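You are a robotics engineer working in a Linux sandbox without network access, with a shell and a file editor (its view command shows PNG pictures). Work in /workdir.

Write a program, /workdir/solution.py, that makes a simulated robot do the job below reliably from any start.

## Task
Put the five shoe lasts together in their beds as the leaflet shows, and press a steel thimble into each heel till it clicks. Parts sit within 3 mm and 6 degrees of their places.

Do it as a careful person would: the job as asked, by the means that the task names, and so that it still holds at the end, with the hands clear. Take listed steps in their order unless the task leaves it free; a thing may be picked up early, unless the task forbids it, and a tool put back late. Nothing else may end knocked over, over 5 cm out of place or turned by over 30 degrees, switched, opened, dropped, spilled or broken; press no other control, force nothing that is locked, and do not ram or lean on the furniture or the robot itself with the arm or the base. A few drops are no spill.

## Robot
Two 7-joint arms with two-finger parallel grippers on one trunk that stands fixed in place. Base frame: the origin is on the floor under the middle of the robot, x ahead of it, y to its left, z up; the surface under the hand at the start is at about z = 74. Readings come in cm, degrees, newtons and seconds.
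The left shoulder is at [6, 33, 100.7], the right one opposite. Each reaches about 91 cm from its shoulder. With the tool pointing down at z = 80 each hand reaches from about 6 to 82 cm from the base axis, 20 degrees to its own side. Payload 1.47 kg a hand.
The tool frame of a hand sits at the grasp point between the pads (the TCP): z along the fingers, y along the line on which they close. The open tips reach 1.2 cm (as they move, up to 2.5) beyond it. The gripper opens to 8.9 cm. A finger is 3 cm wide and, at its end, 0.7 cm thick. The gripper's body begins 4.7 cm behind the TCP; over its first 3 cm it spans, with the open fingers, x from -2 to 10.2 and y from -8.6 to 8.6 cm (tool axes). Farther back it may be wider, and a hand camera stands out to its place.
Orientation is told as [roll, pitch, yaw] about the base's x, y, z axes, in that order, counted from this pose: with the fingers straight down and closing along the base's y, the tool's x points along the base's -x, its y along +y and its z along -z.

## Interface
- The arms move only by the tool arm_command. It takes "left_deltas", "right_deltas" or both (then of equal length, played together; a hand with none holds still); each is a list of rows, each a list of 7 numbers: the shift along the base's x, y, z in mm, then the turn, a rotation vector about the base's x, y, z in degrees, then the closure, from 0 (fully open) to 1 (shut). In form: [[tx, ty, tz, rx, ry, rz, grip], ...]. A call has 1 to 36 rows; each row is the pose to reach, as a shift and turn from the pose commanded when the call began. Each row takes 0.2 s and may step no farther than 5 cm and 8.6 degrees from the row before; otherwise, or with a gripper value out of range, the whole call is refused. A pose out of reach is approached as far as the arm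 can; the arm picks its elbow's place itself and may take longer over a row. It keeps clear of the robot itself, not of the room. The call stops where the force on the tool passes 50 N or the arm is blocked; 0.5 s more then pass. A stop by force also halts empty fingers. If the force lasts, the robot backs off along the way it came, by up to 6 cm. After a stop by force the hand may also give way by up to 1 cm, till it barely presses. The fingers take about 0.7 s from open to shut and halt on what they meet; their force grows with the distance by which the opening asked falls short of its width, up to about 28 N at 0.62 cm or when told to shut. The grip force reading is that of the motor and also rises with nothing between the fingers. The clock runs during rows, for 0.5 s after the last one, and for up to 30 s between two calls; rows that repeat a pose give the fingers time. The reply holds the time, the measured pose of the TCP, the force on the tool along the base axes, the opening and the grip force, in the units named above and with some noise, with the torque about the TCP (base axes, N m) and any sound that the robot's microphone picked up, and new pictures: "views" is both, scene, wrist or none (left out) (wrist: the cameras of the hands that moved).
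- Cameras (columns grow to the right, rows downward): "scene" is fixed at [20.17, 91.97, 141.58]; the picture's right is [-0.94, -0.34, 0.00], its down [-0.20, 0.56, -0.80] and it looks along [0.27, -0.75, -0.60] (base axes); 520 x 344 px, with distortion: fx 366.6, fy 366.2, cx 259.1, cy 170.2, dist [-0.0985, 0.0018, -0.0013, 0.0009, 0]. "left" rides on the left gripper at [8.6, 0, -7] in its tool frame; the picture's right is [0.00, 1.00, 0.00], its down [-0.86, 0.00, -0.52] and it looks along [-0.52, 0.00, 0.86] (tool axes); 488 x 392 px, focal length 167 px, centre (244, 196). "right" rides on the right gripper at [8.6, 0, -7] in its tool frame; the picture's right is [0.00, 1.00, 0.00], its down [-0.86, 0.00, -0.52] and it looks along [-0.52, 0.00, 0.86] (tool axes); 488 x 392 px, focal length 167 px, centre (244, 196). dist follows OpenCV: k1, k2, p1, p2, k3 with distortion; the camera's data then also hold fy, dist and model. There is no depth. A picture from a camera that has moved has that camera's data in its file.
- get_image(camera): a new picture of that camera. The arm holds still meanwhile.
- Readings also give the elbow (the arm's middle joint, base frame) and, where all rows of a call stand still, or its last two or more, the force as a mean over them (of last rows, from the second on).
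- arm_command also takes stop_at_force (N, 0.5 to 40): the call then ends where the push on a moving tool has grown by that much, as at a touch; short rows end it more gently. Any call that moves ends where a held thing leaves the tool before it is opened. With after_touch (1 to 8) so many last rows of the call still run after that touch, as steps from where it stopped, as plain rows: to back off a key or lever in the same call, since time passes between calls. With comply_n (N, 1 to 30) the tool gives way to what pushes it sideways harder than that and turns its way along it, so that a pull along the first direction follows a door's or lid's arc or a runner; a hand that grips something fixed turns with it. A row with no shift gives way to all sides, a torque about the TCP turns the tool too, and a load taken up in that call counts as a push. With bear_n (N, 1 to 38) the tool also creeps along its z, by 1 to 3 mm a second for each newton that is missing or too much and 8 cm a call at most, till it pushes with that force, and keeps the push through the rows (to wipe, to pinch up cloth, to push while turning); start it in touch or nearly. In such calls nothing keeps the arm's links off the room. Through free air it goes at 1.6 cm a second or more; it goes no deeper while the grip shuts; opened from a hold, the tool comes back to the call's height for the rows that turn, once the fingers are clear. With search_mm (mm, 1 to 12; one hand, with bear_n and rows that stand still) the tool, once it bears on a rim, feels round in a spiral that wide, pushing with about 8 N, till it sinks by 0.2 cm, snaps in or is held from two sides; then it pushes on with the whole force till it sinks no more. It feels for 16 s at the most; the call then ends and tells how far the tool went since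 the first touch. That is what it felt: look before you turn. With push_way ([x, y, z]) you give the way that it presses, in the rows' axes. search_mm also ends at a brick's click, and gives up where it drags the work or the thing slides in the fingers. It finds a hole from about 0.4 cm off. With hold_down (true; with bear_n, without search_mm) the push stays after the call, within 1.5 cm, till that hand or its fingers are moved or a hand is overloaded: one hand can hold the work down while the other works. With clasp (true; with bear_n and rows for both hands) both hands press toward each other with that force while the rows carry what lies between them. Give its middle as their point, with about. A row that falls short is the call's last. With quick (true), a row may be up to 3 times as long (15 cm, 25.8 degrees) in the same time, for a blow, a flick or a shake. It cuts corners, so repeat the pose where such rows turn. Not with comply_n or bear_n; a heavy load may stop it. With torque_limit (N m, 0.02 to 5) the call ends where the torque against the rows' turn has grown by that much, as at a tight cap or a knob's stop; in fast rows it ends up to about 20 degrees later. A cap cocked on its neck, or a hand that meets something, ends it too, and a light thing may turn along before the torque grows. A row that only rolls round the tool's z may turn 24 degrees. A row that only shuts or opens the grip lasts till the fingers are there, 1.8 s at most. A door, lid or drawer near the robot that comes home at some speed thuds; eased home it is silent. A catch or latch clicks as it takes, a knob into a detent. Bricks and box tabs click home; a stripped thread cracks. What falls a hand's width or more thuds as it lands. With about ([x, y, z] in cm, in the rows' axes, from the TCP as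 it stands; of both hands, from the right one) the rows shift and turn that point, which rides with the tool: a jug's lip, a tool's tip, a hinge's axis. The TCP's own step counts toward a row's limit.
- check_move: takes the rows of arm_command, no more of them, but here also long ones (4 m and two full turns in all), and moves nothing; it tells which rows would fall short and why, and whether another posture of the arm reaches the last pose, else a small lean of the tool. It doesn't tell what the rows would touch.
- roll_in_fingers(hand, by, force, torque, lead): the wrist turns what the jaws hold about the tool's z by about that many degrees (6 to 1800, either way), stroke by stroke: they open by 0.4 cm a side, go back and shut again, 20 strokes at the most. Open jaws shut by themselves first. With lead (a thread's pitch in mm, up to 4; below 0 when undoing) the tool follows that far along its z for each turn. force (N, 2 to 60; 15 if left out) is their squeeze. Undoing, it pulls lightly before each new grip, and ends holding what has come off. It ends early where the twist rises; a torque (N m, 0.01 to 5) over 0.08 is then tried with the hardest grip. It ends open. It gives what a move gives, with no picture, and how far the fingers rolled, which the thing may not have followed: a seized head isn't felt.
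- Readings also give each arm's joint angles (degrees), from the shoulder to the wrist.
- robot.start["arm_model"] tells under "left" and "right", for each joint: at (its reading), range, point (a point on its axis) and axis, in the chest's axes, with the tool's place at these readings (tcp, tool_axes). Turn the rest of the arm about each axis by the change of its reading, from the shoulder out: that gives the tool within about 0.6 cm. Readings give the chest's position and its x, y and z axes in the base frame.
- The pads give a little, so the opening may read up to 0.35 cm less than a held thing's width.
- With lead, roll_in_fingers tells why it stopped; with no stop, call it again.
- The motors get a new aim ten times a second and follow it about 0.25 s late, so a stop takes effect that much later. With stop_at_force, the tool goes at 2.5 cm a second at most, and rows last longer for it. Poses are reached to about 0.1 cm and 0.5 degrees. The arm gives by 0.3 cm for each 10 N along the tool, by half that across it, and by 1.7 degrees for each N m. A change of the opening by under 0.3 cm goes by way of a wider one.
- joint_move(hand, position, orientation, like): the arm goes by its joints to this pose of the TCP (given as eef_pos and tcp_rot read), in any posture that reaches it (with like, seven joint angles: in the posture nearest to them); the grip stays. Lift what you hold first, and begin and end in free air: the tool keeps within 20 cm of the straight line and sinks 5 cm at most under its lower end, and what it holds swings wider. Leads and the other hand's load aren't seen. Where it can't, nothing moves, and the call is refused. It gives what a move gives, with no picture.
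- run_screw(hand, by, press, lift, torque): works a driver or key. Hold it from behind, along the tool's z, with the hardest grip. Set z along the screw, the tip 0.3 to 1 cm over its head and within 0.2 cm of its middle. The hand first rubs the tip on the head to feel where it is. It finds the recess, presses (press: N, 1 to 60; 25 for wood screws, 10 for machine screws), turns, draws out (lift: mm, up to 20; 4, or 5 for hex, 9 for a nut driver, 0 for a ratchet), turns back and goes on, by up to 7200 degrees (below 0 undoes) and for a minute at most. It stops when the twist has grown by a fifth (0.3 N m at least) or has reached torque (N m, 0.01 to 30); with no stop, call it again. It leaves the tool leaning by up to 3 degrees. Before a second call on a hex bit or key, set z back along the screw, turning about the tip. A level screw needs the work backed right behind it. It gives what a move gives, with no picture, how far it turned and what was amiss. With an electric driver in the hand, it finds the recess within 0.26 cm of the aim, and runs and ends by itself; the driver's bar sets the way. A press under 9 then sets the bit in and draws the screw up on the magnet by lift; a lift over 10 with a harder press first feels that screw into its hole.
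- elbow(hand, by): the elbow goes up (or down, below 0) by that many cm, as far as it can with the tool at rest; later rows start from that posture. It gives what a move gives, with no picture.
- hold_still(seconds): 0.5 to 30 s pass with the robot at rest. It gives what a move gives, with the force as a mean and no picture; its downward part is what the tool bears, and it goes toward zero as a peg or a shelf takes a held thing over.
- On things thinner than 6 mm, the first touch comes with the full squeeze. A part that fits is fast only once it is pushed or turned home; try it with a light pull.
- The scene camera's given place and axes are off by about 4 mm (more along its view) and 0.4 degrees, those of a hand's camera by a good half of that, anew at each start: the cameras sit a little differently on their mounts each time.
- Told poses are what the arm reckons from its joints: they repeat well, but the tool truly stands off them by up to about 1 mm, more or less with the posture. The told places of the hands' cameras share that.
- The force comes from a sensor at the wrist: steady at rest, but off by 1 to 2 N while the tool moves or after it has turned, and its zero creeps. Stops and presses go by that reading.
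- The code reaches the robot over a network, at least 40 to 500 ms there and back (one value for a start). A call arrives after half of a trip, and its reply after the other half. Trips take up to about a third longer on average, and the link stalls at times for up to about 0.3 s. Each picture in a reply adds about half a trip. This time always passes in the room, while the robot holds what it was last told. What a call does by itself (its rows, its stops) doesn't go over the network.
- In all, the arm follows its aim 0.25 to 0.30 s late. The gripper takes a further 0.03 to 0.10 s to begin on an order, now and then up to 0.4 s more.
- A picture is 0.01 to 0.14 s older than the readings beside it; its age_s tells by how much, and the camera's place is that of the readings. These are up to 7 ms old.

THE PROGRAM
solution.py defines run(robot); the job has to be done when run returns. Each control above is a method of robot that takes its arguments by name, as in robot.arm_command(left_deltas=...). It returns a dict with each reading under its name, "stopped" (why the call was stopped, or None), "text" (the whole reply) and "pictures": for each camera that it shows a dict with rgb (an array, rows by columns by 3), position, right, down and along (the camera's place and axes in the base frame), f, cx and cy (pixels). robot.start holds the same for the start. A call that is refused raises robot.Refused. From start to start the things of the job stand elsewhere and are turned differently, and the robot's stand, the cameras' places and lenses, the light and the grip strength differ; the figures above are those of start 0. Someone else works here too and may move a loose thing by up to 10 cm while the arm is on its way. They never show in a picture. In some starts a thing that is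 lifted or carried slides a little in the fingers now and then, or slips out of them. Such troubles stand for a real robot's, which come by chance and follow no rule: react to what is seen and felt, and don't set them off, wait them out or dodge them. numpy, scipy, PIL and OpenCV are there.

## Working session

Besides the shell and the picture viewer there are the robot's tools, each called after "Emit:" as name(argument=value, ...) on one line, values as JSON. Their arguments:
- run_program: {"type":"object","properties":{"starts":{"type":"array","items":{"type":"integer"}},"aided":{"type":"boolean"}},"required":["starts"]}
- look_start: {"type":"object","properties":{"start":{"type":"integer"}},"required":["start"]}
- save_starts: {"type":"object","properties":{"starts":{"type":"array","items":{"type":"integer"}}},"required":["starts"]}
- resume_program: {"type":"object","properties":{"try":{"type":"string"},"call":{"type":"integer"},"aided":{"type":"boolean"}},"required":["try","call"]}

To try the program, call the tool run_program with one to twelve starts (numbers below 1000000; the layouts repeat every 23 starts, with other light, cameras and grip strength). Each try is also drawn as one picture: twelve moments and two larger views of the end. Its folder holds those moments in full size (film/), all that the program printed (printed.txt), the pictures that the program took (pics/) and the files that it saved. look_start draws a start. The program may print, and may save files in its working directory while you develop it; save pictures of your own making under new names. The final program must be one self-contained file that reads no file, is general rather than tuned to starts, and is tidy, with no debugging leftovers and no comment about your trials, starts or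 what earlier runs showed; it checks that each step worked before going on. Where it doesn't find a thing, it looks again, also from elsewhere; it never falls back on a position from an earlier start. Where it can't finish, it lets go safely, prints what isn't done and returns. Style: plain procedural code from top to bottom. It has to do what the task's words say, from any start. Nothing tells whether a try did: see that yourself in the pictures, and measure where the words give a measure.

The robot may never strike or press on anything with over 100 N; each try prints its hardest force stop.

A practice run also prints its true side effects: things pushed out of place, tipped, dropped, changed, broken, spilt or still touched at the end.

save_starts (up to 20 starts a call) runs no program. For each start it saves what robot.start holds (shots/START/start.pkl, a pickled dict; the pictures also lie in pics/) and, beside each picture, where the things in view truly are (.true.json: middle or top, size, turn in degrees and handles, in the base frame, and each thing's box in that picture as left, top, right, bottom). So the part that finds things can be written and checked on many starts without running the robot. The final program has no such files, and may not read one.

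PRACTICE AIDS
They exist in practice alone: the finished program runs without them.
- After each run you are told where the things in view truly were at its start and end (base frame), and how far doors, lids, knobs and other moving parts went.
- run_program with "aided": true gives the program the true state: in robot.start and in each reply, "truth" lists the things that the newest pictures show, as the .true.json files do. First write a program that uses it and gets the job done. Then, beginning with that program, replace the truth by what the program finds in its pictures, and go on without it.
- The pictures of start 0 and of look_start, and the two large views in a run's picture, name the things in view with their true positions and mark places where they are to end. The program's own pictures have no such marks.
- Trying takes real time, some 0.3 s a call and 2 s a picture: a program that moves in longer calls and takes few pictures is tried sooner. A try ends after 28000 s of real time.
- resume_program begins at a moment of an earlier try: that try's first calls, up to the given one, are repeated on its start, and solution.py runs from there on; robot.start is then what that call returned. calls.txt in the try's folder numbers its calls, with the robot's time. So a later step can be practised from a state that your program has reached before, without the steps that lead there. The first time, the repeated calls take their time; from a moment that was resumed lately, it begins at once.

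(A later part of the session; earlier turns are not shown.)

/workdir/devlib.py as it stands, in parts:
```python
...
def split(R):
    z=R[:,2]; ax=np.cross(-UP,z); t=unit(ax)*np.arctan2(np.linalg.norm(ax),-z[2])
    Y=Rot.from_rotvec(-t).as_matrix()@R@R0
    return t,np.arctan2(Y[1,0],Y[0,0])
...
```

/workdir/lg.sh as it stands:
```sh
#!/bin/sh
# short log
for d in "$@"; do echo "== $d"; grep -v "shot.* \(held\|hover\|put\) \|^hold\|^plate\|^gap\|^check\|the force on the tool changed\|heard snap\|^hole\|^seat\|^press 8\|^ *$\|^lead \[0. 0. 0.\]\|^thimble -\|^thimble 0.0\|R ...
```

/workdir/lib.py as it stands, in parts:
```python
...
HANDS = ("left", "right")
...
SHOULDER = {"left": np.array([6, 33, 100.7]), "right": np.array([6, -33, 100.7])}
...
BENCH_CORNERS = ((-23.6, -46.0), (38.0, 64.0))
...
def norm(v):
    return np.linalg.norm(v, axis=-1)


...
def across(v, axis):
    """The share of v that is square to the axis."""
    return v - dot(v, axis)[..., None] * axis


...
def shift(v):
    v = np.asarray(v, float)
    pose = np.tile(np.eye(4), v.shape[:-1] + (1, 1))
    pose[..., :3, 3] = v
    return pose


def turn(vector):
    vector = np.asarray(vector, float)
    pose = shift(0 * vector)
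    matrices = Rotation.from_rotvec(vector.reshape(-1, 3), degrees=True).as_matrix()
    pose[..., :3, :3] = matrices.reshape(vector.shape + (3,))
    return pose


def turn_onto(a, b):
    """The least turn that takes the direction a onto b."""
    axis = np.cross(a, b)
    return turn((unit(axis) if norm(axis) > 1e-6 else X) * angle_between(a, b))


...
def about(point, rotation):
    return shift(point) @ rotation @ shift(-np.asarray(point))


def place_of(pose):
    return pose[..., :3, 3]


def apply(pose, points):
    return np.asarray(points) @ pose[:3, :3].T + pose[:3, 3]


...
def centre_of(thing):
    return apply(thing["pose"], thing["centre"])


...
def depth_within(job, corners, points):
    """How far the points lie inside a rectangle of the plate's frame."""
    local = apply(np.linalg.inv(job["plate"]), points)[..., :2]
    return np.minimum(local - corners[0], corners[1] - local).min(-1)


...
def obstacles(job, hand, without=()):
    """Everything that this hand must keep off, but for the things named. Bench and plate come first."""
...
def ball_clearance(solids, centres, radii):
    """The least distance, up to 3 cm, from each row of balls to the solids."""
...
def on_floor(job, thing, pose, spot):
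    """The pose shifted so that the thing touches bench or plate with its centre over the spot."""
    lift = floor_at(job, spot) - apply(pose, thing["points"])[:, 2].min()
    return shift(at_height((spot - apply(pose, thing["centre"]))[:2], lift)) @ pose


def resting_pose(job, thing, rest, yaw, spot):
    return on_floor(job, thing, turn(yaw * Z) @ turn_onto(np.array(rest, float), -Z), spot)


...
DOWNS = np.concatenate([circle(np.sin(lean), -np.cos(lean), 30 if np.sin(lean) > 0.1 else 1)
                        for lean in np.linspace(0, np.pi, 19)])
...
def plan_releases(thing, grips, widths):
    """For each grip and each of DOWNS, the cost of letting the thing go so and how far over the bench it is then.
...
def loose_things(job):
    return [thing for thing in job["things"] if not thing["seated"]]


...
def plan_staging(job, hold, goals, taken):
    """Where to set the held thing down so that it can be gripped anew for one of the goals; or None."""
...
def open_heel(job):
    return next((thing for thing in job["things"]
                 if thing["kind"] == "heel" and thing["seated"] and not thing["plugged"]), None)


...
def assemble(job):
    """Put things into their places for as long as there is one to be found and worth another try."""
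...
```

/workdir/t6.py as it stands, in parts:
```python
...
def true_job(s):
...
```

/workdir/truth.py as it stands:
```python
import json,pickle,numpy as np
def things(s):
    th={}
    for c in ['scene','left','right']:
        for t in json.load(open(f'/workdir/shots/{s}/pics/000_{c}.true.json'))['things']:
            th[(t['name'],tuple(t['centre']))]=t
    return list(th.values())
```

Emit:
run_program(starts=[23,25,29,31], aided=true)

```text
start 23: the program ran to its end; ended at 1286 s after 651 calls; force stops 0; side effects: none; picture: runs/026_start23/film.png
truly, at the start (base frame, cm): yellow last forepart middle [74.2, 13.6, 76.7], turned -166.0 degrees; yellow last heel middle [64.8, -33.2, 76.8], turned 83.0 degrees; green last forepart middle [41.8, 48.5, 76.7], turned -148.0 degrees; green last heel middle [44.4, -25.2, 76.8], turned 121.0 degrees; orange last forepart middle [64.1, 49.5, 76.7], turned 71.0 degrees; orange last heel middle [80.5, -32.3, 76.8], turned 159.0 degrees; blue last forepart middle [57.4, 27.6, 76.7], turned -168.0 degrees; blue last heel middle [67.4, -21.8, 76.8], turned -171.0 degrees; red last forepart middle [60.2, 38.5, 76.7], turned -79.0 degrees; red last heel middle [53.8, -24.2, 76.8], turned 83.0 degrees; steel thimble middle [38.8, -1.5, 74.7], turned 96.0 degrees; steel thimble middle [39.2, 32.2, 75.4], turned 155.0 degrees; steel thimble middle [37.4, -6.0, 75.4], turned -29.0 degrees; steel thimble middle [40.2, 26.3, 75.4], turned -5.0 degrees; steel thimble middle [42.1, 15.9, 75.4], turned 168.0 degrees; thimble block middle [43.7, -2.5, 74.8], turned -88.0 degrees
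truly, at the end (base frame, cm): yellow last forepart middle [60.9, 17.8, 77.9], turned -90.0 degrees; yellow last heel middle [54.0, 17.9, 78.0], turned -90.0 degrees; green last forepart middle [61.4, 10.5, 77.9], turned -90.0 degrees; green last heel middle [54.3, 10.6, 78.0], turned -90.0 degrees; orange last forepart middle [61.8, 3.1, 77.9], turned -90.0 degrees; orange last heel middle [54.4, 3.2, 78.0], turned -90.0 degrees; blue last forepart middle [62.2, -4.4, 77.9], turned -90.0 degrees; blue last heel middle [54.4, -4.3, 78.0], turned -90.0 degrees; red last forepart middle [62.9, -11.8, 77.9], turned -89.0 degrees; red last heel middle [54.7, -11.8, 78.0], turned -89.0 degrees; steel thimble middle [53.8, -11.9, 79.7], turned -65.0 degrees; steel thimble middle [53.6, 17.8, 79.7], turned -136.0 degrees; steel thimble middle [53.6, -4.4, 79.7], turned 62.0 degrees; steel thimble middle [53.8, 10.5, 79.7], turned -135.0 degrees; steel thimble middle [53.7, 3.1, 79.7], turned -15.0 degrees
ess 8 [0.05 0.   0.55] [-1.3, -0.8, 7.4]
seat orange forepart 3 0.99 [ 0.07  0.01 -0.06] [-0.06 -0.38 -0.27]
seat blue forepart 3 0.84 [-0.04 -0.06 -0.05] [-0.23 -0.12  0.45]
seat red forepart 3 0.88 [ 0.17 -0.09 -0.01] [0.88 0.35 0.32]
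seat orange heel 3 0.88 [-0.06  0.06 -0.07] [-0.36  0.54  0.26]
seat blue heel 3 0.8 [-0.13 -0.07 -0.07] [-0.67 -0.32 -0.49]
seat red heel 3 0.8 [ 0.07 -0.13 -0.11] [ 0.91 -0.58  0.08]
seat yellow forepart 3 0.98 [ 0.12  0.04 -0.08] [-0.26 -0.27  0.11]
seat green forepart 3 0.9 [ 0.23  0.08 -0.09] [-0.23 -0.1  -0.31]
seat orange forepart 3 0.92 [ 0.11  0.09 -0.09] [-0.32 -0.17 -0.29]
seat yellow heel 3 0.87 [-0.1   0.   -0.02] [-0.46  0.03  0.02]
seat green heel 3 0.9 [ 0.13  0.08 -0.01] [ 0.33  0.06 -0.47]
seat orange heel 3 0.85 [-0.    0.07 -0.01] [-0.18  0.32 -0.58]
All five lasts are together, with their thimbles.
{'joint_move': (103, 248), 'arm_command': (352, 742), 'get_image': (196, 211)}
                                                                                                                                                                                                                                                                                                                                                                                                                                                                                                                                                                                                                                                                                                                                                                                                                                                                                                                                                                                                                                                                                                                                                                                                                                                                                                                                                                                                                                                                                                                                                            
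RESULT [] [3, 1, 1, 3, 1, 4, 1, 1, 1, 2, 1, 1, 1, 1, 2]

start 25: the program ran to its end; ended at 1026 s after 556 calls; force stops 0; side effects: none; picture: runs/026_start25/film.png
truly, at the start (base frame, cm): yellow last forepart middle [66.8, 37.2, 76.7], turned 124.0 degrees; yellow last heel middle [79.2, -5.2, 76.8], turned 139.0 degrees; green last forepart middle [50.8, 23.2, 76.7], turned -81.0 degrees; green last heel middle [70.4, -30.7, 76.8], turned 63.0 degrees; orange last forepart middle [55.5, 42.1, 76.7], turned -159.0 degrees; orange last heel middle [58.1, -28.3, 76.8], turned -8.0 degrees; blue last forepart middle [66.1, 24.2, 76.7], turned -74.0 degrees; blue last heel middle [80.8, -32.8, 76.8], turned 123.0 degrees; red last forepart middle [41.6, 34.8, 76.7], turned 72.0 degrees; red last heel middle [55.8, -40.1, 76.8], turned 96.0 degrees; steel thimble middle [74.7, 10.5, 75.4], turned 57.0 degrees; steel thimble middle [49.1, 16.4, 75.4], turned 131.0 degrees; steel thimble middle [79.2, 14.6, 75.4], turned 11.0 degrees; steel thimble middle [41.9, 0.2, 75.4], turned -58.0 degrees; steel thimble middle [42.5, -20.5, 75.4], turned -106.0 degrees; thimble block middle [47.5, -2.0, 74.8], turned -90.0 degrees
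truly, at the end (base frame, cm): yellow last forepart middle [65.8, 12.8, 77.9], turned -90.0 degrees; yellow last heel middle [59.0, 12.9, 78.0], turned -90.0 degrees; green last forepart middle [66.4, 5.4, 77.9], turned -90.0 degrees; green last heel middle [59.3, 5.5, 78.0], turned -90.0 degrees; orange last forepart middle [66.8, -1.9, 77.9], turned -89.0 degrees; orange last heel middle [59.3, -1.9, 78.0], turned -89.0 degrees; blue last forepart middle [67.3, -9.4, 77.9], turned -91.0 degrees; blue last heel middle [59.5, -9.2, 78.0], turned -91.0 degrees; red last forepart middle [67.8, -16.8, 77.9], turned -90.0 degrees; red last heel middle [59.7, -16.7, 78.0], turned -90.0 degrees; steel thimble middle [58.7, -2.0, 79.7], turned -74.0 degrees; steel thimble middle [58.6, 12.8, 79.7], turned 142.0 degrees; steel thimble middle [58.8, 5.4, 79.7], turned -14.0 degrees; steel thimble middle [58.7, -9.3, 79.7], turned -46.0 degrees
ress 8 [0.08 0.02 0.39] [-2.3, -0.7, 8.0]
seat orange forepart 3 0.99 [ 0.06  0.09 -0.09] [-0.49 -0.04  0.6 ]
seat blue forepart 3 0.97 [ 0.11  0.02 -0.05] [-0.1  -0.03 -0.72]
seat red forepart 3 0.96 [ 0.04 -0.01  0.06] [-0.51 -1.43 -0.22]
seat orange heel 3 0.91 [-0.08  0.03 -0.04] [-0.33  0.28  0.81]
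seat blue heel 3 0.96 [ 0.01  0.14 -0.05] [-0.49  0.24 -0.82]
seat red heel 3 0.92 [ 0.06  0.01 -0.03] [-0.08  0.05 -0.64]
seat yellow forepart 3 0.99 [ 0.04  0.   -0.09] [-0.32 -0.16 -0.24]
seat green forepart 3 0.88 [ 0.24  0.02 -0.12] [ 0.04  0.43 -0.1 ]
seat orange forepart 3 0.91 [ 0.06  0.07 -0.09] [0.49 0.01 0.23]
seat yellow heel 3 0.9 [-0.08  0.02 -0.01] [-0.76  0.33 -0.18]
seat green heel 3 0.91 [ 0.09 -0.03  0.01] [-0.24  0.42  0.02]
seat orange heel 3 0.86 [0.   0.03 0.03] [ 0.11 -0.35  0.04]
All five lasts are together, with their thimbles.
{'joint_move': (94, 218), 'arm_command': (296, 556), 'get_image': (166, 164)}
                                                                                                                                                                                                                                                                                                                                                                                                                                                                                                                                                                                                                                                                                                                                                                                                                                                                                                                                                                                                                                                                                                                                                                                                                                                                                                                                                                                                                                                                                                                                                            
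RESULT [] [2, 1, 2, 4, 1, 2, 1, 2, 1, 1, 1, 1, 1, 1, 1]

start 29: the program ran to its end; ended at 858 s after 505 calls; force stops 0; side effects: none; picture: runs/026_start29/film.png
truly, at the start (base frame, cm): yellow last forepart middle [58.9, 24.1, 76.7], turned -88.0 degrees; yellow last heel middle [52.8, -33.0, 76.8], turned -30.0 degrees; green last forepart middle [46.1, 22.3, 76.7], turned -30.0 degrees; green last heel middle [75.0, -40.0, 76.8], turned -150.0 degrees; orange last forepart middle [67.5, 39.4, 76.7], turned 177.0 degrees; orange last heel middle [47.3, -46.5, 76.8], turned 168.0 degrees; blue last forepart middle [72.9, 22.2, 76.7], turned 62.0 degrees; blue last heel middle [63.5, -33.8, 76.8], turned 57.0 degrees; red last forepart middle [48.8, 38.9, 76.7], turned 66.0 degrees; red last heel middle [65.4, -45.5, 76.8], turned -60.0 degrees; steel thimble middle [53.6, 17.7, 75.4], turned -139.0 degrees; steel thimble middle [52.3, 5.8, 75.4], turned 164.0 degrees; steel thimble middle [43.1, -22.3, 75.4], turned 48.0 degrees; steel thimble middle [44.3, 10.0, 75.4], turned -146.0 degrees; steel thimble middle [77.8, -5.5, 75.4], turned 93.0 degrees; thimble block middle [47.5, -7.0, 74.8], turned -90.0 degrees
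truly, at the end (base frame, cm): yellow last forepart middle [65.8, 7.8, 77.9], turned -90.0 degrees; yellow last heel middle [59.1, 7.9, 78.0], turned -90.0 degrees; green last forepart middle [66.3, 0.4, 77.9], turned -91.0 degrees; green last heel middle [59.2, 0.6, 78.0], turned -91.0 degrees; orange last forepart middle [66.7, -6.9, 77.9], turned -90.0 degrees; orange last heel middle [59.3, -6.8, 78.0], turned -90.0 degrees; blue last forepart middle [67.4, -14.3, 77.9], turned -89.0 degrees; blue last heel middle [59.6, -14.3, 78.0], turned -89.0 degrees; red last forepart middle [67.9, -21.8, 77.9], turned -89.0 degrees; red last heel middle [59.8, -21.7, 78.0], turned -89.0 degrees; steel thimble middle [58.6, -6.9, 79.7], turned -75.0 degrees; steel thimble middle [58.7, 0.5, 79.7], turned -170.0 degrees; steel thimble middle [58.9, -14.4, 79.7], turned -129.0 degrees; cream jar middle [49.5, 49.5, 75.5], turned -90.0 degrees
nap
press 8 [0.09 0.05 0.43] [-3.0, -0.4, 8.4]
seat orange forepart 3 0.98 [-0.    0.1  -0.06] [-0.17 -0.01 -0.23]
seat blue forepart 3 0.88 [ 0.2  -0.    0.05] [0.08 0.91 0.94]
seat red forepart 3 0.95 [0.24 0.02 0.  ] [0.31 1.2  0.19]
seat orange heel 3 0.87 [-0.12  0.14 -0.  ] [-0.44  0.31  0.26]
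seat blue heel 3 0.86 [ 0.15 -0.01  0.01] [-0.77 -0.17  0.33]
seat red heel 3 0.85 [ 0.12  0.01 -0.03] [ 0.56 -0.11  0.18]
seat yellow forepart 3 0.94 [ 0.09  0.04 -0.09] [-0.41 -0.18  0.2 ]
seat green forepart 3 0.93 [ 0.16  0.04 -0.1 ] [-0.32  0.3  -0.63]
seat orange forepart 3 0.96 [ 0.03  0.1  -0.08] [ 0.1   0.05 -0.42]
seat yellow heel 3 0.91 [-0.02 -0.04 -0.03] [-0.81  0.26  0.42]
seat green heel 3 0.93 [0.02 0.12 0.01] [ 0.02  0.4  -0.81]
seat orange heel 3 0.91 [-0.05  0.14  0.04] [-0.19 -0.36 -0.22]
All five lasts are together, with their thimbles.
{'joint_move': (82, 194), 'arm_command': (269, 507), 'get_image': (154, 137)}
                                                                                                                                                                                                                                                                                                                                                                                                                                                                                                                                                                                                                                                                                                                                                                                                                                                                                                                                                                                                                                                                                                                                                                                                                                                                                                                                                                                                                                                                                                                                                            
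RESULT [] [1, 1, 1, 2, 5, 1, 1, 1, 1, 1, 1, 1, 1, 1, 1]

start 31: the program ran to its end; ended at 1658 s after 971 calls; force stops 0; side effects: none; picture: runs/026_start31/film.png
truly, at the start (base frame, cm): yellow last forepart middle [61.3, 36.2, 76.7], turned 92.0 degrees; yellow last heel middle [69.3, -20.3, 76.8], turned -102.0 degrees; green last forepart middle [64.8, 54.7, 76.7], turned 5.0 degrees; green last heel middle [61.2, -31.0, 76.8], turned 48.0 degrees; orange last forepart middle [48.7, 52.0, 76.7], turned -63.0 degrees; orange last heel middle [71.4, -29.3, 76.8], turned 53.0 degrees; blue last forepart middle [78.9, 44.0, 76.7], turned -76.0 degrees; blue last heel middle [56.7, -19.6, 76.8], turned -115.0 degrees; red last forepart middle [47.7, 37.5, 76.7], turned -106.0 degrees; red last heel middle [46.4, -19.1, 76.8], turned 149.0 degrees; steel thimble middle [47.3, 23.8, 75.4], turned -16.0 degrees; steel thimble middle [50.6, 30.6, 75.4], turned -45.0 degrees; steel thimble middle [75.0, 22.3, 75.4], turned 148.0 degrees; steel thimble middle [43.0, 23.8, 75.4], turned -37.0 degrees; steel thimble middle [50.7, -10.2, 75.4], turned -30.0 degrees; thimble block middle [47.5, 8.0, 74.8], turned -90.0 degrees
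truly, at the end (base frame, cm): yellow last forepart middle [65.7, 22.8, 77.9], turned -89.0 degrees; yellow last heel middle [69.1, -24.8, 76.8], turned -1.0 degrees; green last forepart middle [66.4, 15.4, 77.9], turned -91.0 degrees; green last heel middle [59.3, 15.5, 78.0], turned -91.0 degrees; orange last forepart middle [66.9, 8.1, 77.9], turned -90.0 degrees; orange last heel middle [59.4, 8.1, 78.0], turned -90.0 degrees; blue last forepart middle [67.2, 0.7, 77.9], turned -90.0 degrees; blue last heel middle [59.4, 0.8, 78.0], turned -89.0 degrees; red last forepart middle [67.7, -6.7, 77.9], turned -90.0 degrees; red last heel middle [59.6, -6.7, 78.0], turned -90.0 degrees; steel thimble middle [58.8, 15.5, 79.7], turned -75.0 degrees; steel thimble middle [58.8, 8.0, 79.7], turned -139.0 degrees; steel thimble middle [50.4, -7.2, 74.7], turned 123.0 degrees
nge forepart 3 0.94 [0.19 0.03 0.03] [-0.28 -0.24  0.02]
seat blue forepart 3 0.93 [-0.01  0.09  0.05] [0.07 0.04 0.43]
seat red forepart 3 0.94 [-0.07  0.07  0.12] [-0.33 -1.81  0.57]
seat orange heel 3 0.9 [0.05 0.01 0.05] [0.07 0.15 0.23]
seat blue heel 3 0.91 [-0.1   0.06 -0.01] [-0.59  0.42  0.83]
seat red heel 3 0.93 [-0.    0.01  0.  ] [-0.03 -0.11  0.06]
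seat yellow forepart 3 0.85 [-0.07  0.05 -0.09] [ 0.1  -0.14  0.28]
seat green forepart 3 0.88 [ 0.17 -0.04 -0.02] [-0.07  0.87 -0.28]
seat orange forepart 3 0.93 [ 0.21  0.03 -0.08] [-0.12  0.16 -0.05]
seat green heel 3 0.91 [0.05 0.03 0.01] [-0.01  0.56 -0.61]
seat orange heel 3 0.56 [ 0.02  0.05 -0.24] [-0.05 -0.13  1.02]
Not done: the yellow heel is not in its bed; no thimble has clicked into the yellow heel
{'joint_move': (138, 354), 'arm_command': (534, 997), 'get_image': (299, 249)}
                                                                                                                                                                                                                                                                                                                                                                                                                                                                                                                                                                                                                                                                                                                                                                                                                                                                                                                                                                                                                                                                                                                                                                                                                                                                                                                                                                                                                                                                                                                                                            
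RESULT ['the yellow heel is not in its bed', 'no thimble has clicked into the yellow heel'] [3, 1, 1, 1, 2, 16, 1, 4, 1, 1, 4, 1, 1, 1, 1]
```

```bash
cd /workdir; grep -n "^plan" runs/026_start31/printed.txt | grep "yellow heel" | cut -c1-30 | tr '\n' ' '; echo; ./lg.sh 026_start31 | grep -v "^thimble\|^ends" | cut -c1-125 | sed -n '1,110p'
```

```text
290:plan yellow heel {'cost':  302:plan yellow heel {'cost':  314:plan yellow heel {'cost':  326:plan yellow heel {'cost':  338:plan yellow heel {'cost':  350:plan yellow heel {'cost':  362:plan yellow heel {'cost':  374:plan yellow heel {'cost':  386:plan yellow heel {'cost':  398:plan yellow heel {'cost':  410:plan yellow heel {'cost':  417:plan yellow heel {'cost':  429:plan yellow heel {'cost':  441:plan yellow heel {'cost':  453:plan yellow heel {'cost':  465:plan yellow heel {'cost':  
== 026_start31
plan orange forepart 0.0, 'left', 8.5, 5.3,  [ 0. -0. -1.] [0.89 0.46 0.  ]
plan green forepart 4.94, 'left', 8.36, 5.16,  [ 0.  0. -1.] [-0.09  1.    0.  ]
plan yellow forepart 35.0, 'left', 8.22, 5.02, 'direct': 'False'} [-0.  0. -1.] [1.   0.04 0.  ]
staging 3.27 (array([57.11, 44.86, 74.  ]), array([-0., -0., -1.]))
   [112] shot 42 staged yellow forepart est-true [-0.09 -0.02  0.  ] yaw 59.9/60 tilt 0.0/0 [59.1, 48.1, 76.7]
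plan yellow forepart 3.27, 'left', 8.22, 5.02,  [ 0. -0. -1.] [0.5  0.87 0.  ]
lead [0.25 0.   0.  ] [ 0.32 -0.07  0.24] 0.28 [-0.1, 0.4, 0.0]
lead [0.13 0.22 0.  ] [0.05 0.04 0.26] 0.28 [-0.6, -2.5, 0.4]
lead [-0.12  0.22  0.  ] [-0.22  0.02  0.39] 0.4 [-0.5, -2.7, -0.7]
lead [-0.25  0.    0.  ] [-0.15 -0.02  0.25] 0.29 [0.3, 0.2, 1.0]
lead [-0.13 -0.22  0.  ] [-0.12 -0.08  0.25] 0.29 [0.4, 1.3, 0.1]
lead [ 0.12 -0.22  0.  ] [ 0.1  -0.09  0.28] 0.3 [0.1, 0.5, 0.1]
staging 3.58 (array([55.58, 47.4 , 74.  ]), array([-0., -0., -1.]))
   [178] shot 60 staged yellow forepart est-true [-0.05  0.04  0.01] yaw 0.2/0 tilt 0.0/0 [59.3, 47.4, 76.7]
   [186] shot 63 found yellow forepart est-true [-0.1   0.01  0.  ] yaw -0.2/0 tilt 0.0/0 [59.3, 47.4, 76.7]
plan yellow forepart 3.3, 'left', 8.22, 5.02,  [ 0.  0. -1.] [ 1. -0. -0.]
plan red forepart 23.21, 'left', 7.94, 4.74,  [-0. -0. -1.] [ 0.96 -0.27 -0.  ]
staging 1.41 (array([52.02, 41.4 , 74.  ]), array([-0., -0., -1.]))
  [216] stop: [[53.74, 41.57, 85.24]] (left hand): the held thing left the tool; the commanded pose is now the measured 
LOST red forepart [53.71 41.54 85.33]
   [224] shot 76 found red forepart est-true [-0.12 -0.04 -0.01] yaw -2.8/-3 tilt 0.0/0 [57.0, 40.8, 76.7]
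plan red forepart 1.39, 'left', 8.78, 5.58,  [ 0.17 -0.01 -0.98] [ 0.98 -0.05  0.17]
plan blue forepart 9.04, 'left', 8.64, 5.44,  [ 0.17  0.04 -0.98] [0.96 0.23 0.17]
plan orange heel 0.83, 'right', 7.55, 4.35,  [-0. -0. -1.] [-0.8  0.6  0. ]
PICK FAILED None 4.4
   [289] shot 96 found orange heel est-true [-0.04  0.01  0.  ] yaw 140.6/141 tilt 0.0/0 [71.7, -29.6, 76.8]
plan orange heel 2.26, 'right', 7.55, 4.35,  [-0. -0. -1.] [ 0.77 -0.63 -0.  ]
PICK FAILED None 4.37
   [308] shot 101 found orange heel est-true [-0.07  0.    0.04] yaw 136.9/137 tilt 0.0/0 [71.7, -29.5, 76.8]
plan orange heel 25.83, 'right', 7.55, 4.35,  [-0. -0. -1.] [-0.73  0.68 -0.  ]
lead [0.17 0.   0.  ] [ 0.13 -0.03  0.36] 0.37 [0.6, 0.4, -1.3]
lead [0.09 0.15 0.  ] [-0.04  0.16  4.67] 4.66 [-0.1, 0.0, -1.1]
lead [-0.08  0.15  0.  ] [-0.32  0.14  2.64] 2.64 [-1.5, -0.2, -1.8]
lead [-0.17  0.    0.  ] [-0.31  0.04  1.39] 1.39 [-0.7, 0.4, -1.5]
lead [-0.09 -0.15  0.  ] [-0.3  -0.03  4.24] 4.26 [-1.7, -0.1, -1.2]
lead [ 0.08 -0.15  0.  ] [-0.2  -0.14  4.69] 4.7 [-2.1, 0.4, -0.3]
staging 1.89 (array([ 51.13, -32.09,  74.  ]), array([-0., -0., -1.]))
   [374] shot 120 staged orange heel est-true [0.04 0.03 0.01] yaw 0.8/0 tilt 0.0/0 [47.9, -32.0, 76.8]
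   shot 123 found orange heel lost
   [389] shot 126 found orange heel est-true [-0.05 -0.    0.01] yaw 0.2/0 tilt 0.0/0 [47.9, -32.0, 76.8]
plan orange heel 0.0, 'right', 7.55, 4.35,  [ 0. -0. -1.] [1. 0. 0.]
plan green heel 4.17, 'right', 7.43, 4.23,  [-0.13  0.12 -0.98] [ 0.74 -0.65 -0.17]
plan yellow heel 35.0, 'right', 7.32, 4.12, 'direct': 'False'} [ 0.  0. -1.] [ 0.98 -0.22  0.  ]
staging 35.0 (array([ 71.86, -24.59,  74.  ]), array([-0., -0., -1.]))
   [444] shot 143 staged yellow heel est-true [0.01 0.04 0.  ] yaw 0.2/0 tilt 0.0/0 [68.9, -24.5, 76.8]
plan yellow heel 35.0, 'right', 7.32, 4.12, 'direct': 'False'} [ 0. -0. -1.] [1. 0. 0.]
staging 35.0 (array([ 71.86, -24.59,  74.  ]), array([-0., -0., -1.]))
   [460] shot 148 staged yellow heel est-true [-0.02  0.01  0.  ] yaw 0.4/0 tilt 0.0/0 [68.9, -24.5, 76.8]
plan yellow heel 35.0, 'right', 7.32, 4.12, 'direct': 'False'} [ 0. -0. -1.] [1.   0.01 0.  ]
staging 35.0 (array([ 71.86, -24.59,  74.  ]), array([-0., -0., -1.]))
   [476] shot 153 staged yellow heel est-true [0.02 0.08 0.  ] yaw 0.2/0 tilt 0.0/0 [68.8, -24.5, 76.8]
plan yellow heel 35.0, 'right', 7.32, 4.12, 'direct': 'False'} [ 0. -0. -1.] [ 1.  0. -0.]
staging 35.0 (array([ 71.86, -24.59,  74.  ]), array([-0., -0., -1.]))
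   [492] shot 158 staged yellow heel est-true [-0.02  0.05  0.01] yaw 0.4/0 tilt 0.0/0 [68.9, -24.5, 76.8]
plan yellow heel 35.0, 'right', 7.32, 4.12, 'direct': 'False'} [ 0. -0. -1.] [1.   0.01 0.  ]
staging 35.0 (array([ 71.86, -24.59,  74.  ]), array([-0., -0., -1.]))
   [508] shot 163 staged yellow heel est-true [-0.    0.    0.01] yaw 0.2/0 tilt 0.0/0 [68.8, -24.5, 76.8]
plan yellow heel 35.0, 'right', 7.32, 4.12, 'direct': 'False'} [ 0. -0. -1.] [1. 0. 0.]
staging 35.0 (array([ 71.86, -24.59,  74.  ]), array([-0., -0., -1.]))
   [524] shot 168 staged yellow heel est-true [-0.01  0.03  0.01] yaw 0.2/0 tilt 0.0/0 [68.9, -24.5, 76.8]
plan yellow heel 35.0, 'right', 7.32, 4.12, 'direct': 'False'} [-0.  0. -1.] [1. 0. 0.]
staging 35.0 (array([ 71.86, -24.59,  74.  ]), array([-0., -0., -1.]))
  [536] stop: [[69.62, -24.54, 84.12]] in row 1 (right hand): the held thing left the tool; the commanded pose is now the
LOST yellow heel [ 69.61 -24.53  84.26]
   [544] shot 175 found yellow heel est-true [-0.03 -0.02  0.  ] yaw 14.8/15 tilt 0.0/0 [73.0, -25.2, 76.8]
plan yellow heel 35.0, 'right', 7.32, 4.12, 'direct': 'False'} [ 0. -0. -1.] [0.97 0.25 0.  ]
staging 35.0 (array([ 71.86, -24.59,  74.  ]), array([-0., -0., -1.]))
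   [560] shot 180 staged yellow heel est-true [-0.03  0.03  0.01] yaw -0.0/0 tilt 0.0/0 [68.9, -24.5, 76.8]
plan yellow heel 35.0, 'right', 7.32, 4.12, 'direct': 'False'} [-0. -0. -1.] [ 1. -0.  0.]
staging 35.0 (array([ 71.86, -24.59,  74.  ]), array([-0., -0., -1.]))
   [576] shot 185 staged yellow heel est-true [-0.01  0.04  0.01] yaw 0.1/0 tilt 0.0/0 [68.9, -24.5, 76.8]
plan yellow heel 35.0, 'right', 7.32, 4.12, 'direct': 'False'} [ 0. -0. -1.] [ 1.  0. -0.]
staging 35.0 (array([ 71.86, -24.59,  74.  ]), array([-0., -0., -1.]))
   [592] shot 190 staged yellow heel est-true [-0.05  0.07  0.  ] yaw 0.3/0 tilt 0.0/0 [68.9, -24.5, 76.8]
plan yellow heel 35.0, 'right', 7.32, 4.12, 'direct': 'False'} [ 0. -0. -1.] [1. 0. 0.]
PICK FAILED None 4.14
   [611] shot 195 found yellow heel est-true [-0.    0.02  0.01] yaw -2.2/-2 tilt 0.0/0 [68.7, -24.4, 76.8]
plan yellow heel 40.0, 'right', 8.9, 5.91, 'direct': 'False'} [-0.  0. -1.] [0.04 1.   0.  ]
staging 35.0 (array([ 66.63, -23.1 ,  74.  ]), array([-0., -0., -1.]))
   [627] shot 200 staged yellow heel est-true [-0.09 -0.02  0.01] yaw 149.2/150 tilt 0.0/0 [69.2, -24.6, 76.8]
plan yellow heel 35.0, 'right', 7.32, 4.12, 'direct': 'False'} [-0. -0. -1.] [ 0.86 -0.51  0.  ]
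staging 35.0 (array([ 70.49, -22.13,  74.  ]), array([-0., -0., -1.]))
   [643] shot 205 staged yellow heel est-true [-0.09 -0.05  0.01] yaw 60.0/60 tilt 0.0/0 [69.1, -24.5, 76.8]
plan yellow heel 35.0, 'right', 7.32, 4.12, 'direct': 'False'} [-0.  0. -1.] [-0.5  -0.87  0.  ]
staging 35.0 (array([ 70.49, -22.13,  74.  ]), array([-0., -0., -1.]))
   [659] shot 210 staged yellow heel est-true [-0.04 -0.07  0.01] yaw 59.8/60 tilt 0.0/0 [69.0, -24.5, 76.8]
plan yellow heel 35.0, 'right', 7.32, 4.12, 'direct': 'False'} [-0.  0. -1.] [0.5  0.86 0.  ]
staging 35.0 (array([ 69.09, -21.73,  74.  ]), array([-0., -0., -1.]))
   [675] shot 215 staged yellow heel est-true [-0.1  -0.04 -0.  ] yaw 89.4/90 tilt 0.0/0 [69.0, -24.7, 76.8]
plan yellow heel 35.0, 'right', 7.32, 4.12, 'direct': 'False'} [ 0. -0. -1.] [0.01 1.   0.  ]
staging 35.0 (array([ 69.09, -21.73,  74.  ]), array([-0., -0., -1.]))
   [691] shot 220 staged yellow heel est-true [-0.11  0.09 -0.  ] yaw 89.3/89 tilt 0.0/0 [69.1, -24.8, 76.8]
plan red heel 0.07, 'right', 7.78, 4.58,  [-0.  0. -1.] [-0.51 -0.86  0.  ]
lead [0.17 0.   0.  ] [0.16 0.05 0.01] 0.02 [-1.7, -0.8, 3.3]
plan blue heel 4.09, 'right', 7.67, 4.47,  [ 0.  0. -1.] [ 0.9  -0.43  0.  ]
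plan thimble 0.0, 'left', 4.8, 1.6,  [ 0.  0. -1.] [-0.5  -0.87  0.  ]
plan thimble 1.43, 'left', 3.6, 1.6,  [ 0.  0. -1.] [1. 0. 0.]
HARNESS DROP thimble 0.0 [47.18 23.73 85.13]
LOST thimble [47.18 23.73 85.13]
plan thimble 0.0, 'left', 4.8, 1.6,  [ 0.  0. -1.] [-0.26  0.97  0.  ]
plan thimble 1.39, 'left', 4.8, 1.6,  [ 0.17  0.   -0.98] [0.98 0.   0.17]
plan thimble 0.0, 'left', 4.8, 1.6,  [ 0.  0. -1.] [-0.87 -0.5   0.  ]
HARNESS DROP thimble 0.0 [ 50.77 -10.1   85.45]
LOST thimble [ 50.77 -10.1   85.45]
plan thimble 103.02, 'left', 6.0, 2.8, 'square': 'False', 'direct': 'False'} [ 0.46  0.21 -0.86] [-0.71 -0.5  -0.5 ]
staging 36.36 (array([62.16, 37.08, 74.8 ]), array([0.91, 0.41, 0.  ]))
plan thimble 33.41, 'left', 4.8, 1.6, 'square': 'False', 'direct': 'False'} [ 0.28 -0.65 -0.71] [ 0.28 -0.65  0.71]
staging 11.29 (array([55.55, 36.95, 74.  ]), array([-0., -0., -1.]))
   [901] shot 276 staged thimble est-true [-0.02 -0.08  0.  ] yaw 60.0/168 tilt 0.0/0 [55.5, 37.0, 75.4]
```

```bash
cd /workdir && f=runs/026_start31/printed.txt; a=$(grep -n "^plan yellow forepart" $f | sed -n 2p | cut -d: -f1); sed -n "$a,$((a+26))p" $f | cut -c1-150; echo ......; a=$(grep -n "^plan orange heel" $f | sed -n 1p | cut -d: -f1); sed -n "$a,$((a+52))p" $f | grep -v "^seat\|^thimble" | cut -c1-150
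```

```text
plan yellow forepart {'cost': 3.27, 'hand': 'left', 'opening': 8.22, 'width': 5.02, 'square': 'True', 'direct': 'True'} [ 0. -0. -1.] [0.5  0.87 0.  ]
check yellow forepart 0.99 [0.04 0.03 0.01]
   [115] shot 43 hover yellow forepart est-true [-0.05  0.01  0.01] yaw 59.9/60 tilt 0.0/0 [59.1, 48.1, 76.7]
gap 5.07 5.07
hold 0.85 [-0.02 -0.04 -0.02] [ 0.06 -0.04 -0.34] 5.07
   [121] shot 45 held yellow forepart est-true [ 0.01 -0.02  0.05] yaw 60.3/60 tilt 0.2/0 [59.0, 48.2, 79.2]
hold 0.72 [-0.06  0.11  0.56] [ 4.75 -0.33 -4.53] 4.81
   [125] shot 46 held yellow forepart est-true [ 0.02 -0.05  0.09] yaw 4.7/5 tilt 4.6/5 [65.6, 22.7, 84.2]
plate [-0.03  0.07 -0.07] 74
hold 0.78 [ 0.01  0.   -0.02] [ 0.2  -0.22  0.12] 4.81
   [127] shot 47 held yellow forepart est-true [ 0.07 -0.08  0.11] yaw 0.2/0 tilt 0.7/1 [65.7, 23.0, 79.0]
  [129] stop: [[64.99, 23.15, 78.77]] in row 11 (left hand): the force on the tool changed by as much as was asked; the 
hold 0.76 [-0.03 -0.   -0.  ] [-0.16  1.36 -0.07] 4.81
   [130] shot 48 held yellow forepart est-true [-0.06 -0.05  0.08] yaw -0.2/0 tilt 1.4/1 [65.7, 22.9, 78.0]
lead [0. 0. 0.] [ 0.01 -0.03  0.17] 0.24 [0.0, -0.4, 0.3]
  [134] stop: [[65.15, 23.15, 78.73]] in row 12 (left hand): the force on the tool changed by as much as was asked; the 
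hold 0.74 [-0.03 -0.   -0.01] [0.28 2.1  0.4 ] 4.77
   [135] shot 49 held yellow forepart est-true [-0.06 -0.04  0.09] yaw -0.2/0 tilt 2.1/1 [65.7, 22.9, 78.0]
lead [0. 0. 0.] [ 0.06 -0.    0.13] 0.24 [-0.5, 0.2, 0.6]
  [140] stop: [[65.44, 23.12, 78.79]] in row 11 (left hand): the force on the tool changed by as much as was asked; the 
hold 0.73 [ 0.01 -0.    0.02] [-0.2   0.99 -0.18] 4.77
   [141] shot 50 held yellow forepart est-true [-0.04 -0.06  0.12] yaw 0.1/0 tilt 1.0/1 [66.0, 22.9, 78.0]
lead [0.25 0.   0.  ] [ 0.32 -0.07  0.24] 0.28 [-0.1, 0.4, 0.0]
hold 0.77 [ 0.04 -0.    0.01] [ 0.06 -0.82  0.09] 4.77
   [144] shot 51 held yellow forepart est-true [ 0.02 -0.03  0.16] yaw -0.0/0 tilt 0.9/2 [65.8, 23.1, 78.9]
  [146] stop: [[65.17, 23.24, 78.8]] in row 11 (left hand): the force on the tool changed by as much as was asked; the 
hold 0.73 [-0.02  0.   -0.  ] [0.24 0.52 0.22] 4.77
......
plan orange heel {'cost': 0.83, 'hand': 'right', 'opening': 7.55, 'width': 4.35, 'square': 'True', 'direct': 'True'} [-0. -0. -1.] [-0.8  0.6  0. ]
check orange heel 0.84 [-0.01 -0.04 -0.  ]
   [273] shot 92 hover orange heel est-true [-0.02 -0.04  0.  ] yaw 142.9/143 tilt 0.0/0 [71.4, -29.3, 76.8]
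gap 4.4 3.59
  [279] stop: [[70.98, -28.87, 79.64]] in row 6 (right hand): the force on the tool changed by as much as was asked; the 
PICK FAILED None 4.4
   [289] shot 96 found orange heel est-true [-0.04  0.01  0.  ] yaw 140.6/141 tilt 0.0/0 [71.7, -29.6, 76.8]
plan orange heel {'cost': 2.26, 'hand': 'right', 'opening': 7.55, 'width': 4.35, 'square': 'True', 'direct': 'True'} [-0. -0. -1.] [ 0.77 -0.63 -0.  ]
check orange heel 0.94 [0.02 0.02 0.01]
   [292] shot 97 hover orange heel est-true [-0.03  0.03  0.01] yaw 140.6/141 tilt 0.0/0 [71.7, -29.6, 76.8]
gap 4.37 3.74
  [298] stop: [[71.36, -29.09, 79.31]] in row 8 (right hand): the force on the tool changed by as much as was asked; the 
PICK FAILED None 4.37
   [308] shot 101 found orange heel est-true [-0.07  0.    0.04] yaw 136.9/137 tilt 0.0/0 [71.7, -29.5, 76.8]
plan orange heel {'cost': 25.83, 'hand': 'right', 'opening': 7.55, 'width': 4.35, 'square': 'True', 'direct': 'True'} [-0. -0. -1.] [-0.73  0.68 -0.  
check orange heel 0.87 [-0.02  0.04 -0.01]
   [311] shot 102 hover orange heel est-true [-0.11  0.03  0.03] yaw 136.6/137 tilt 0.0/0 [71.7, -29.5, 76.8]
gap 4.4 4.4
hold 0.94 [-0.02  0.02  0.04] [-0.28  0.41 -0.06] 4.4
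   [317] shot 104 held orange heel est-true [-0.09  0.02 -0.05] yaw 136.7/137 tilt 0.6/0 [71.7, -29.5, 79.3]
hold 0.83 [ 0.02 -0.01 -0.02] [-0.09 -0.17  0.06] 4.4
   [321] shot 105 held orange heel est-true [-0.    0.02  0.06] yaw 0.3/0 tilt 0.3/0 [59.3, 8.1, 84.9]
plate [-0.03 -0.05 -0.06] 65
hold 0.83 [-0. -0.  0.] [-0.01 -0.02  0.  ] 4.4
   [323] shot 106 held orange heel est-true [0.08 0.03 0.05] yaw 0.3/0 tilt 0.3/0 [58.8, 8.1, 84.0]
  [325] stop: [[59.83, 8.03, 78.84]] in row 34 (right hand): the force on the tool changed by as much as was asked; the
lead [0. 0. 0.] [-0.    0.04  0.53] 0.53 [0.4, 0.1, 0.1]
hold 0.82 [ 0.02  0.01 -0.02] [ 0.39 -0.97  0.22] 4.4
   [327] shot 107 held orange heel est-true [0.04 0.09 0.01] yaw 1.1/1 tilt 1.2/2 [59.1, 8.0, 83.9]
hold 0.82 [ 0.01 -0.   -0.  ] [0.02 0.05 0.02] 4.4
   [329] shot 108 held orange heel est-true [0.07 0.02 0.03] yaw 0.6/1 tilt 0.4/1 [58.8, 8.0, 83.9]
  [332] stop: [[59.77, 8.11, 78.79]] in row 34 (right hand): the force on the tool changed by as much as was asked; the
lead [0. 0. 0.] [-0.    0.06  0.47] 0.47 [0.2, 0.1, 0.2]
hold 0.81 [ 0.02  0.   -0.02] [ 0.51 -1.09  0.34] 4.4
   [334] shot 109 held orange heel est-true [-0.01  0.02  0.02] yaw 0.2/0 tilt 1.2/2 [59.1, 8.1, 83.9]
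  [336] stop: [[59.91, 8.0, 78.7]] in row 33 (right hand): the force on the tool changed by as much as was asked; the
lead [0.17 0.   0.  ] [ 0.13 -0.03  0.36] 0.37 [0.6, 0.4, -1.3]
hold 0.85 [ 0.02  0.   -0.02] [ 0.15 -0.64  0.22] 4.4
   [338] shot 110 held orange heel est-true [0.01 0.07 0.07] yaw 0.8/1 tilt 1.1/1 [59.3, 8.0, 84.0]
hold 0.84 [-0.  0.  0.] [-0.05  0.09 -0.02] 4.4
   [340] shot 111 held orange heel est-true [0.04 0.02 0.05] yaw 0.9/1 tilt 0.2/0 [58.9, 8.2, 83.9]
  [341] stop: [[59.7, 8.22, 82.98]] in row 16 (right hand): the force on the tool changed by as much as was asked; the
lead [0.09 0.15 0.  ] [-0.04  0.16  4.67] 4.66 [-0.1, 0.0, -1.1]
hold 0.89 [-0.37 -0.16  0.3 ] [-4.7  14.18  1.86] 4.33
   [343] shot 112 held orange heel est-true [0.01 0.06 0.02] yaw -0.5/-1 tilt 15.0/15 [58.7, 8.4, 83.6]
hold 0.87 [ 0. -0.  0.] [ 0.02 -0.01  0.05] 4.33
   [345] shot 113 held orange heel est-true [-0.04  0.05  0.07] yaw 0.7/1 tilt 0.2/0 [58.8, 8.1, 83.9]
  [348] stop: [[60.0, 7.99, 81.01]] in row 23 (right hand): the force on the tool changed by as much as was asked; the
lead [-0.08  0.15  0.  ] [-0.32  0.14  2.64] 2.64 [-1.5, -0.2, -1.8]
hold 0.87 [-0. -0.  0.] [-0.    0.04  0.05] 4.33
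   [350] shot 114 held orange heel est-true [-0.    0.05  0.08] yaw 0.6/1 tilt 0.1/0 [59.0, 8.2, 83.9]
hold 0.87 [-0. -0. -0.] [0.03 0.01 0.01] 4.33
   [352] shot 115 held orange heel est-true [0.05 0.06 0.07] yaw 0.5/1 tilt 0.1/0 [58.6, 8.0, 83.9]
```

```bash
cd /workdir && cat > t32.py <<'EOF'
"""closed-loop planning with perfect execution; args: seed-lo seed-hi [layout]"""
from t6 import *
LOG=[]
def pick(job,th,p):
    job['readings'][p['hand']+'_finger_gap']=p['width']
    if p['cost']>30 or not p['direct']: LOG.append('%s %s c%.0f'%(th['name'][0]+th['name'].split()[-1][0],p['hand'][0],p['cost']))
    return dict(hand=p['hand'],thing=th,grip=np.linalg.inv(p['pose'])@th['pose'],origin=p['pose'])
def seat(job,hold,goal):
    th=hold['thing'];th['pose']=goal
    if th['kind']=='thimble': h=open_heel(job);h['plugged']=h['clicked']=True
    th['seated']=True;return True
def down(job,hold,goals,taken=()):
    th=hold['thing'];s=lib.plan_staging(job,hold,goals,taken)
    if s is None: LOG.append('NOSTAGE');th['failed'].append((hold['hand'],hold['origin']));return
    R=plan_releases(th,hold['grip'][None],[3])[2][(DOWNS@-s[2,:3]).argmax()]
    th['pose']=on_floor(job,th,turn_onto(s[:3,:3]@R,-Z)@s,apply(s,th['centre']));LOG.append('>(%.0f,%.0f)%s;'%(*centre_of(th)[:2],' ROOM' if len(taken) else ''))
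def find(job,th): th['pose']=th['last_pose'];LOG.append('NOPLAN '+th['name'])
lib.pick_up=pick;lib.seat_part=lib.seat_thimble=seat;lib.set_down=down;lib.search=find
def setup(seed):
    s=seed%23;job=true_job(s);job['things']=[t for t in job['things'] if t['pose'] is not None or t['kind']!='thimble'];rng=np.random.default_rng(seed)
    def free(th,P):
        c=apply(P,th['centre']);pts=apply(P,th['points'][::5])
        return ball_clearance(obstacles(job,None,[th])[1:],pts,0.5)>0 and depth_within(job,BENCH_CORNERS,pts).min()>2 and min(norm(across(c-SHOULDER[h],Z)) for h in HANDS)<82
    for th in job['things']:
        while th['pose'] is None:
            P=resting_pose(job,th,(0,0,-1),rng.uniform(0,360),np.array([rng.uniform(42,85),rng.uniform(20,50)*(1 if th['kind']=='forepart' else -1),76]))
            if free(th,P): th['pose']=P
    if seed>=23:
        for i in rng.permutation(len(job['things']))[:5]:
            th=job['things'][i]
            for _ in range(30):
                a=rng.uniform(0,6.3);P=shift(rng.uniform(3,10)*np.array([np.cos(a),np.sin(a),0]))@about(centre_of(th),turn(rng.uniform(-40,40)*Z))@th['pose']
                if free(th,P): th['pose']=P;break
    return job
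if __name__=='__main__':
  for seed in eval(sys.argv[1]):
    try: job=setup(seed)
    except KeyError: continue
    LOG.clear();t=time.time();lib.assemble(job)
    print(seed,seed%23,place_of(job['plate'])[:2],'FAIL' if loose_things(job) else 'ok',round(time.time()-t),' '.join(LOG)[:330],flush=True)
EOF
export OMP_NUM_THREADS=1; (timeout 560 python3 t32.py "range(0,23,2)" > /tmp/f.txt 2>&1 &) ; sleep 2; timeout 550 python3 t32.py "range(1,23,2)"; sleep 20; cat /tmp/f.txt
```

```text
1 1 [62.6 -7. ] ok 7 yf l c60 >(63,36); rf l c35 >(56,26); bf l c36 >(56,26);
3 3 [67.6  8. ] ok 8 rf l c40 >(56,40); yh r c97 >(51,-18);
5 5 [67.6  8. ] ok 23 oh r c46 >(56,-28); gh r c76 tt r c121 >(57,-20); tt r c36 >(57,-20);
7 7 [57.6  8. ] ok 4 yh r c38 >(54,-18);
9 9 [57.6  3. ] ok 3 
11 11 [62.6  8. ] ok 5 yf l c50 >(45,-18); oh l c47 >(56,38); yh r c36 >(54,-22);
13 13 [57.6 -2. ] ok 4 bf l c36 >(50,28);
15 15 [62.6  8. ] ok 3 bf l c33
17 17 [62.6 -2. ] ok 3 
21 21 [67.6  8. ] ok 5 of l c111 >(62,38); yf l c59 >(56,52); rf l c32 bh r c48 >(57,-22);
0 0 [57.6  3. ] ok 4 tt l c34 >(55,32);
2 2 [62.6 -2. ] ok 4 yh r c41 >(66,-32);
4 4 [57.6  3. ] ok 3 
```

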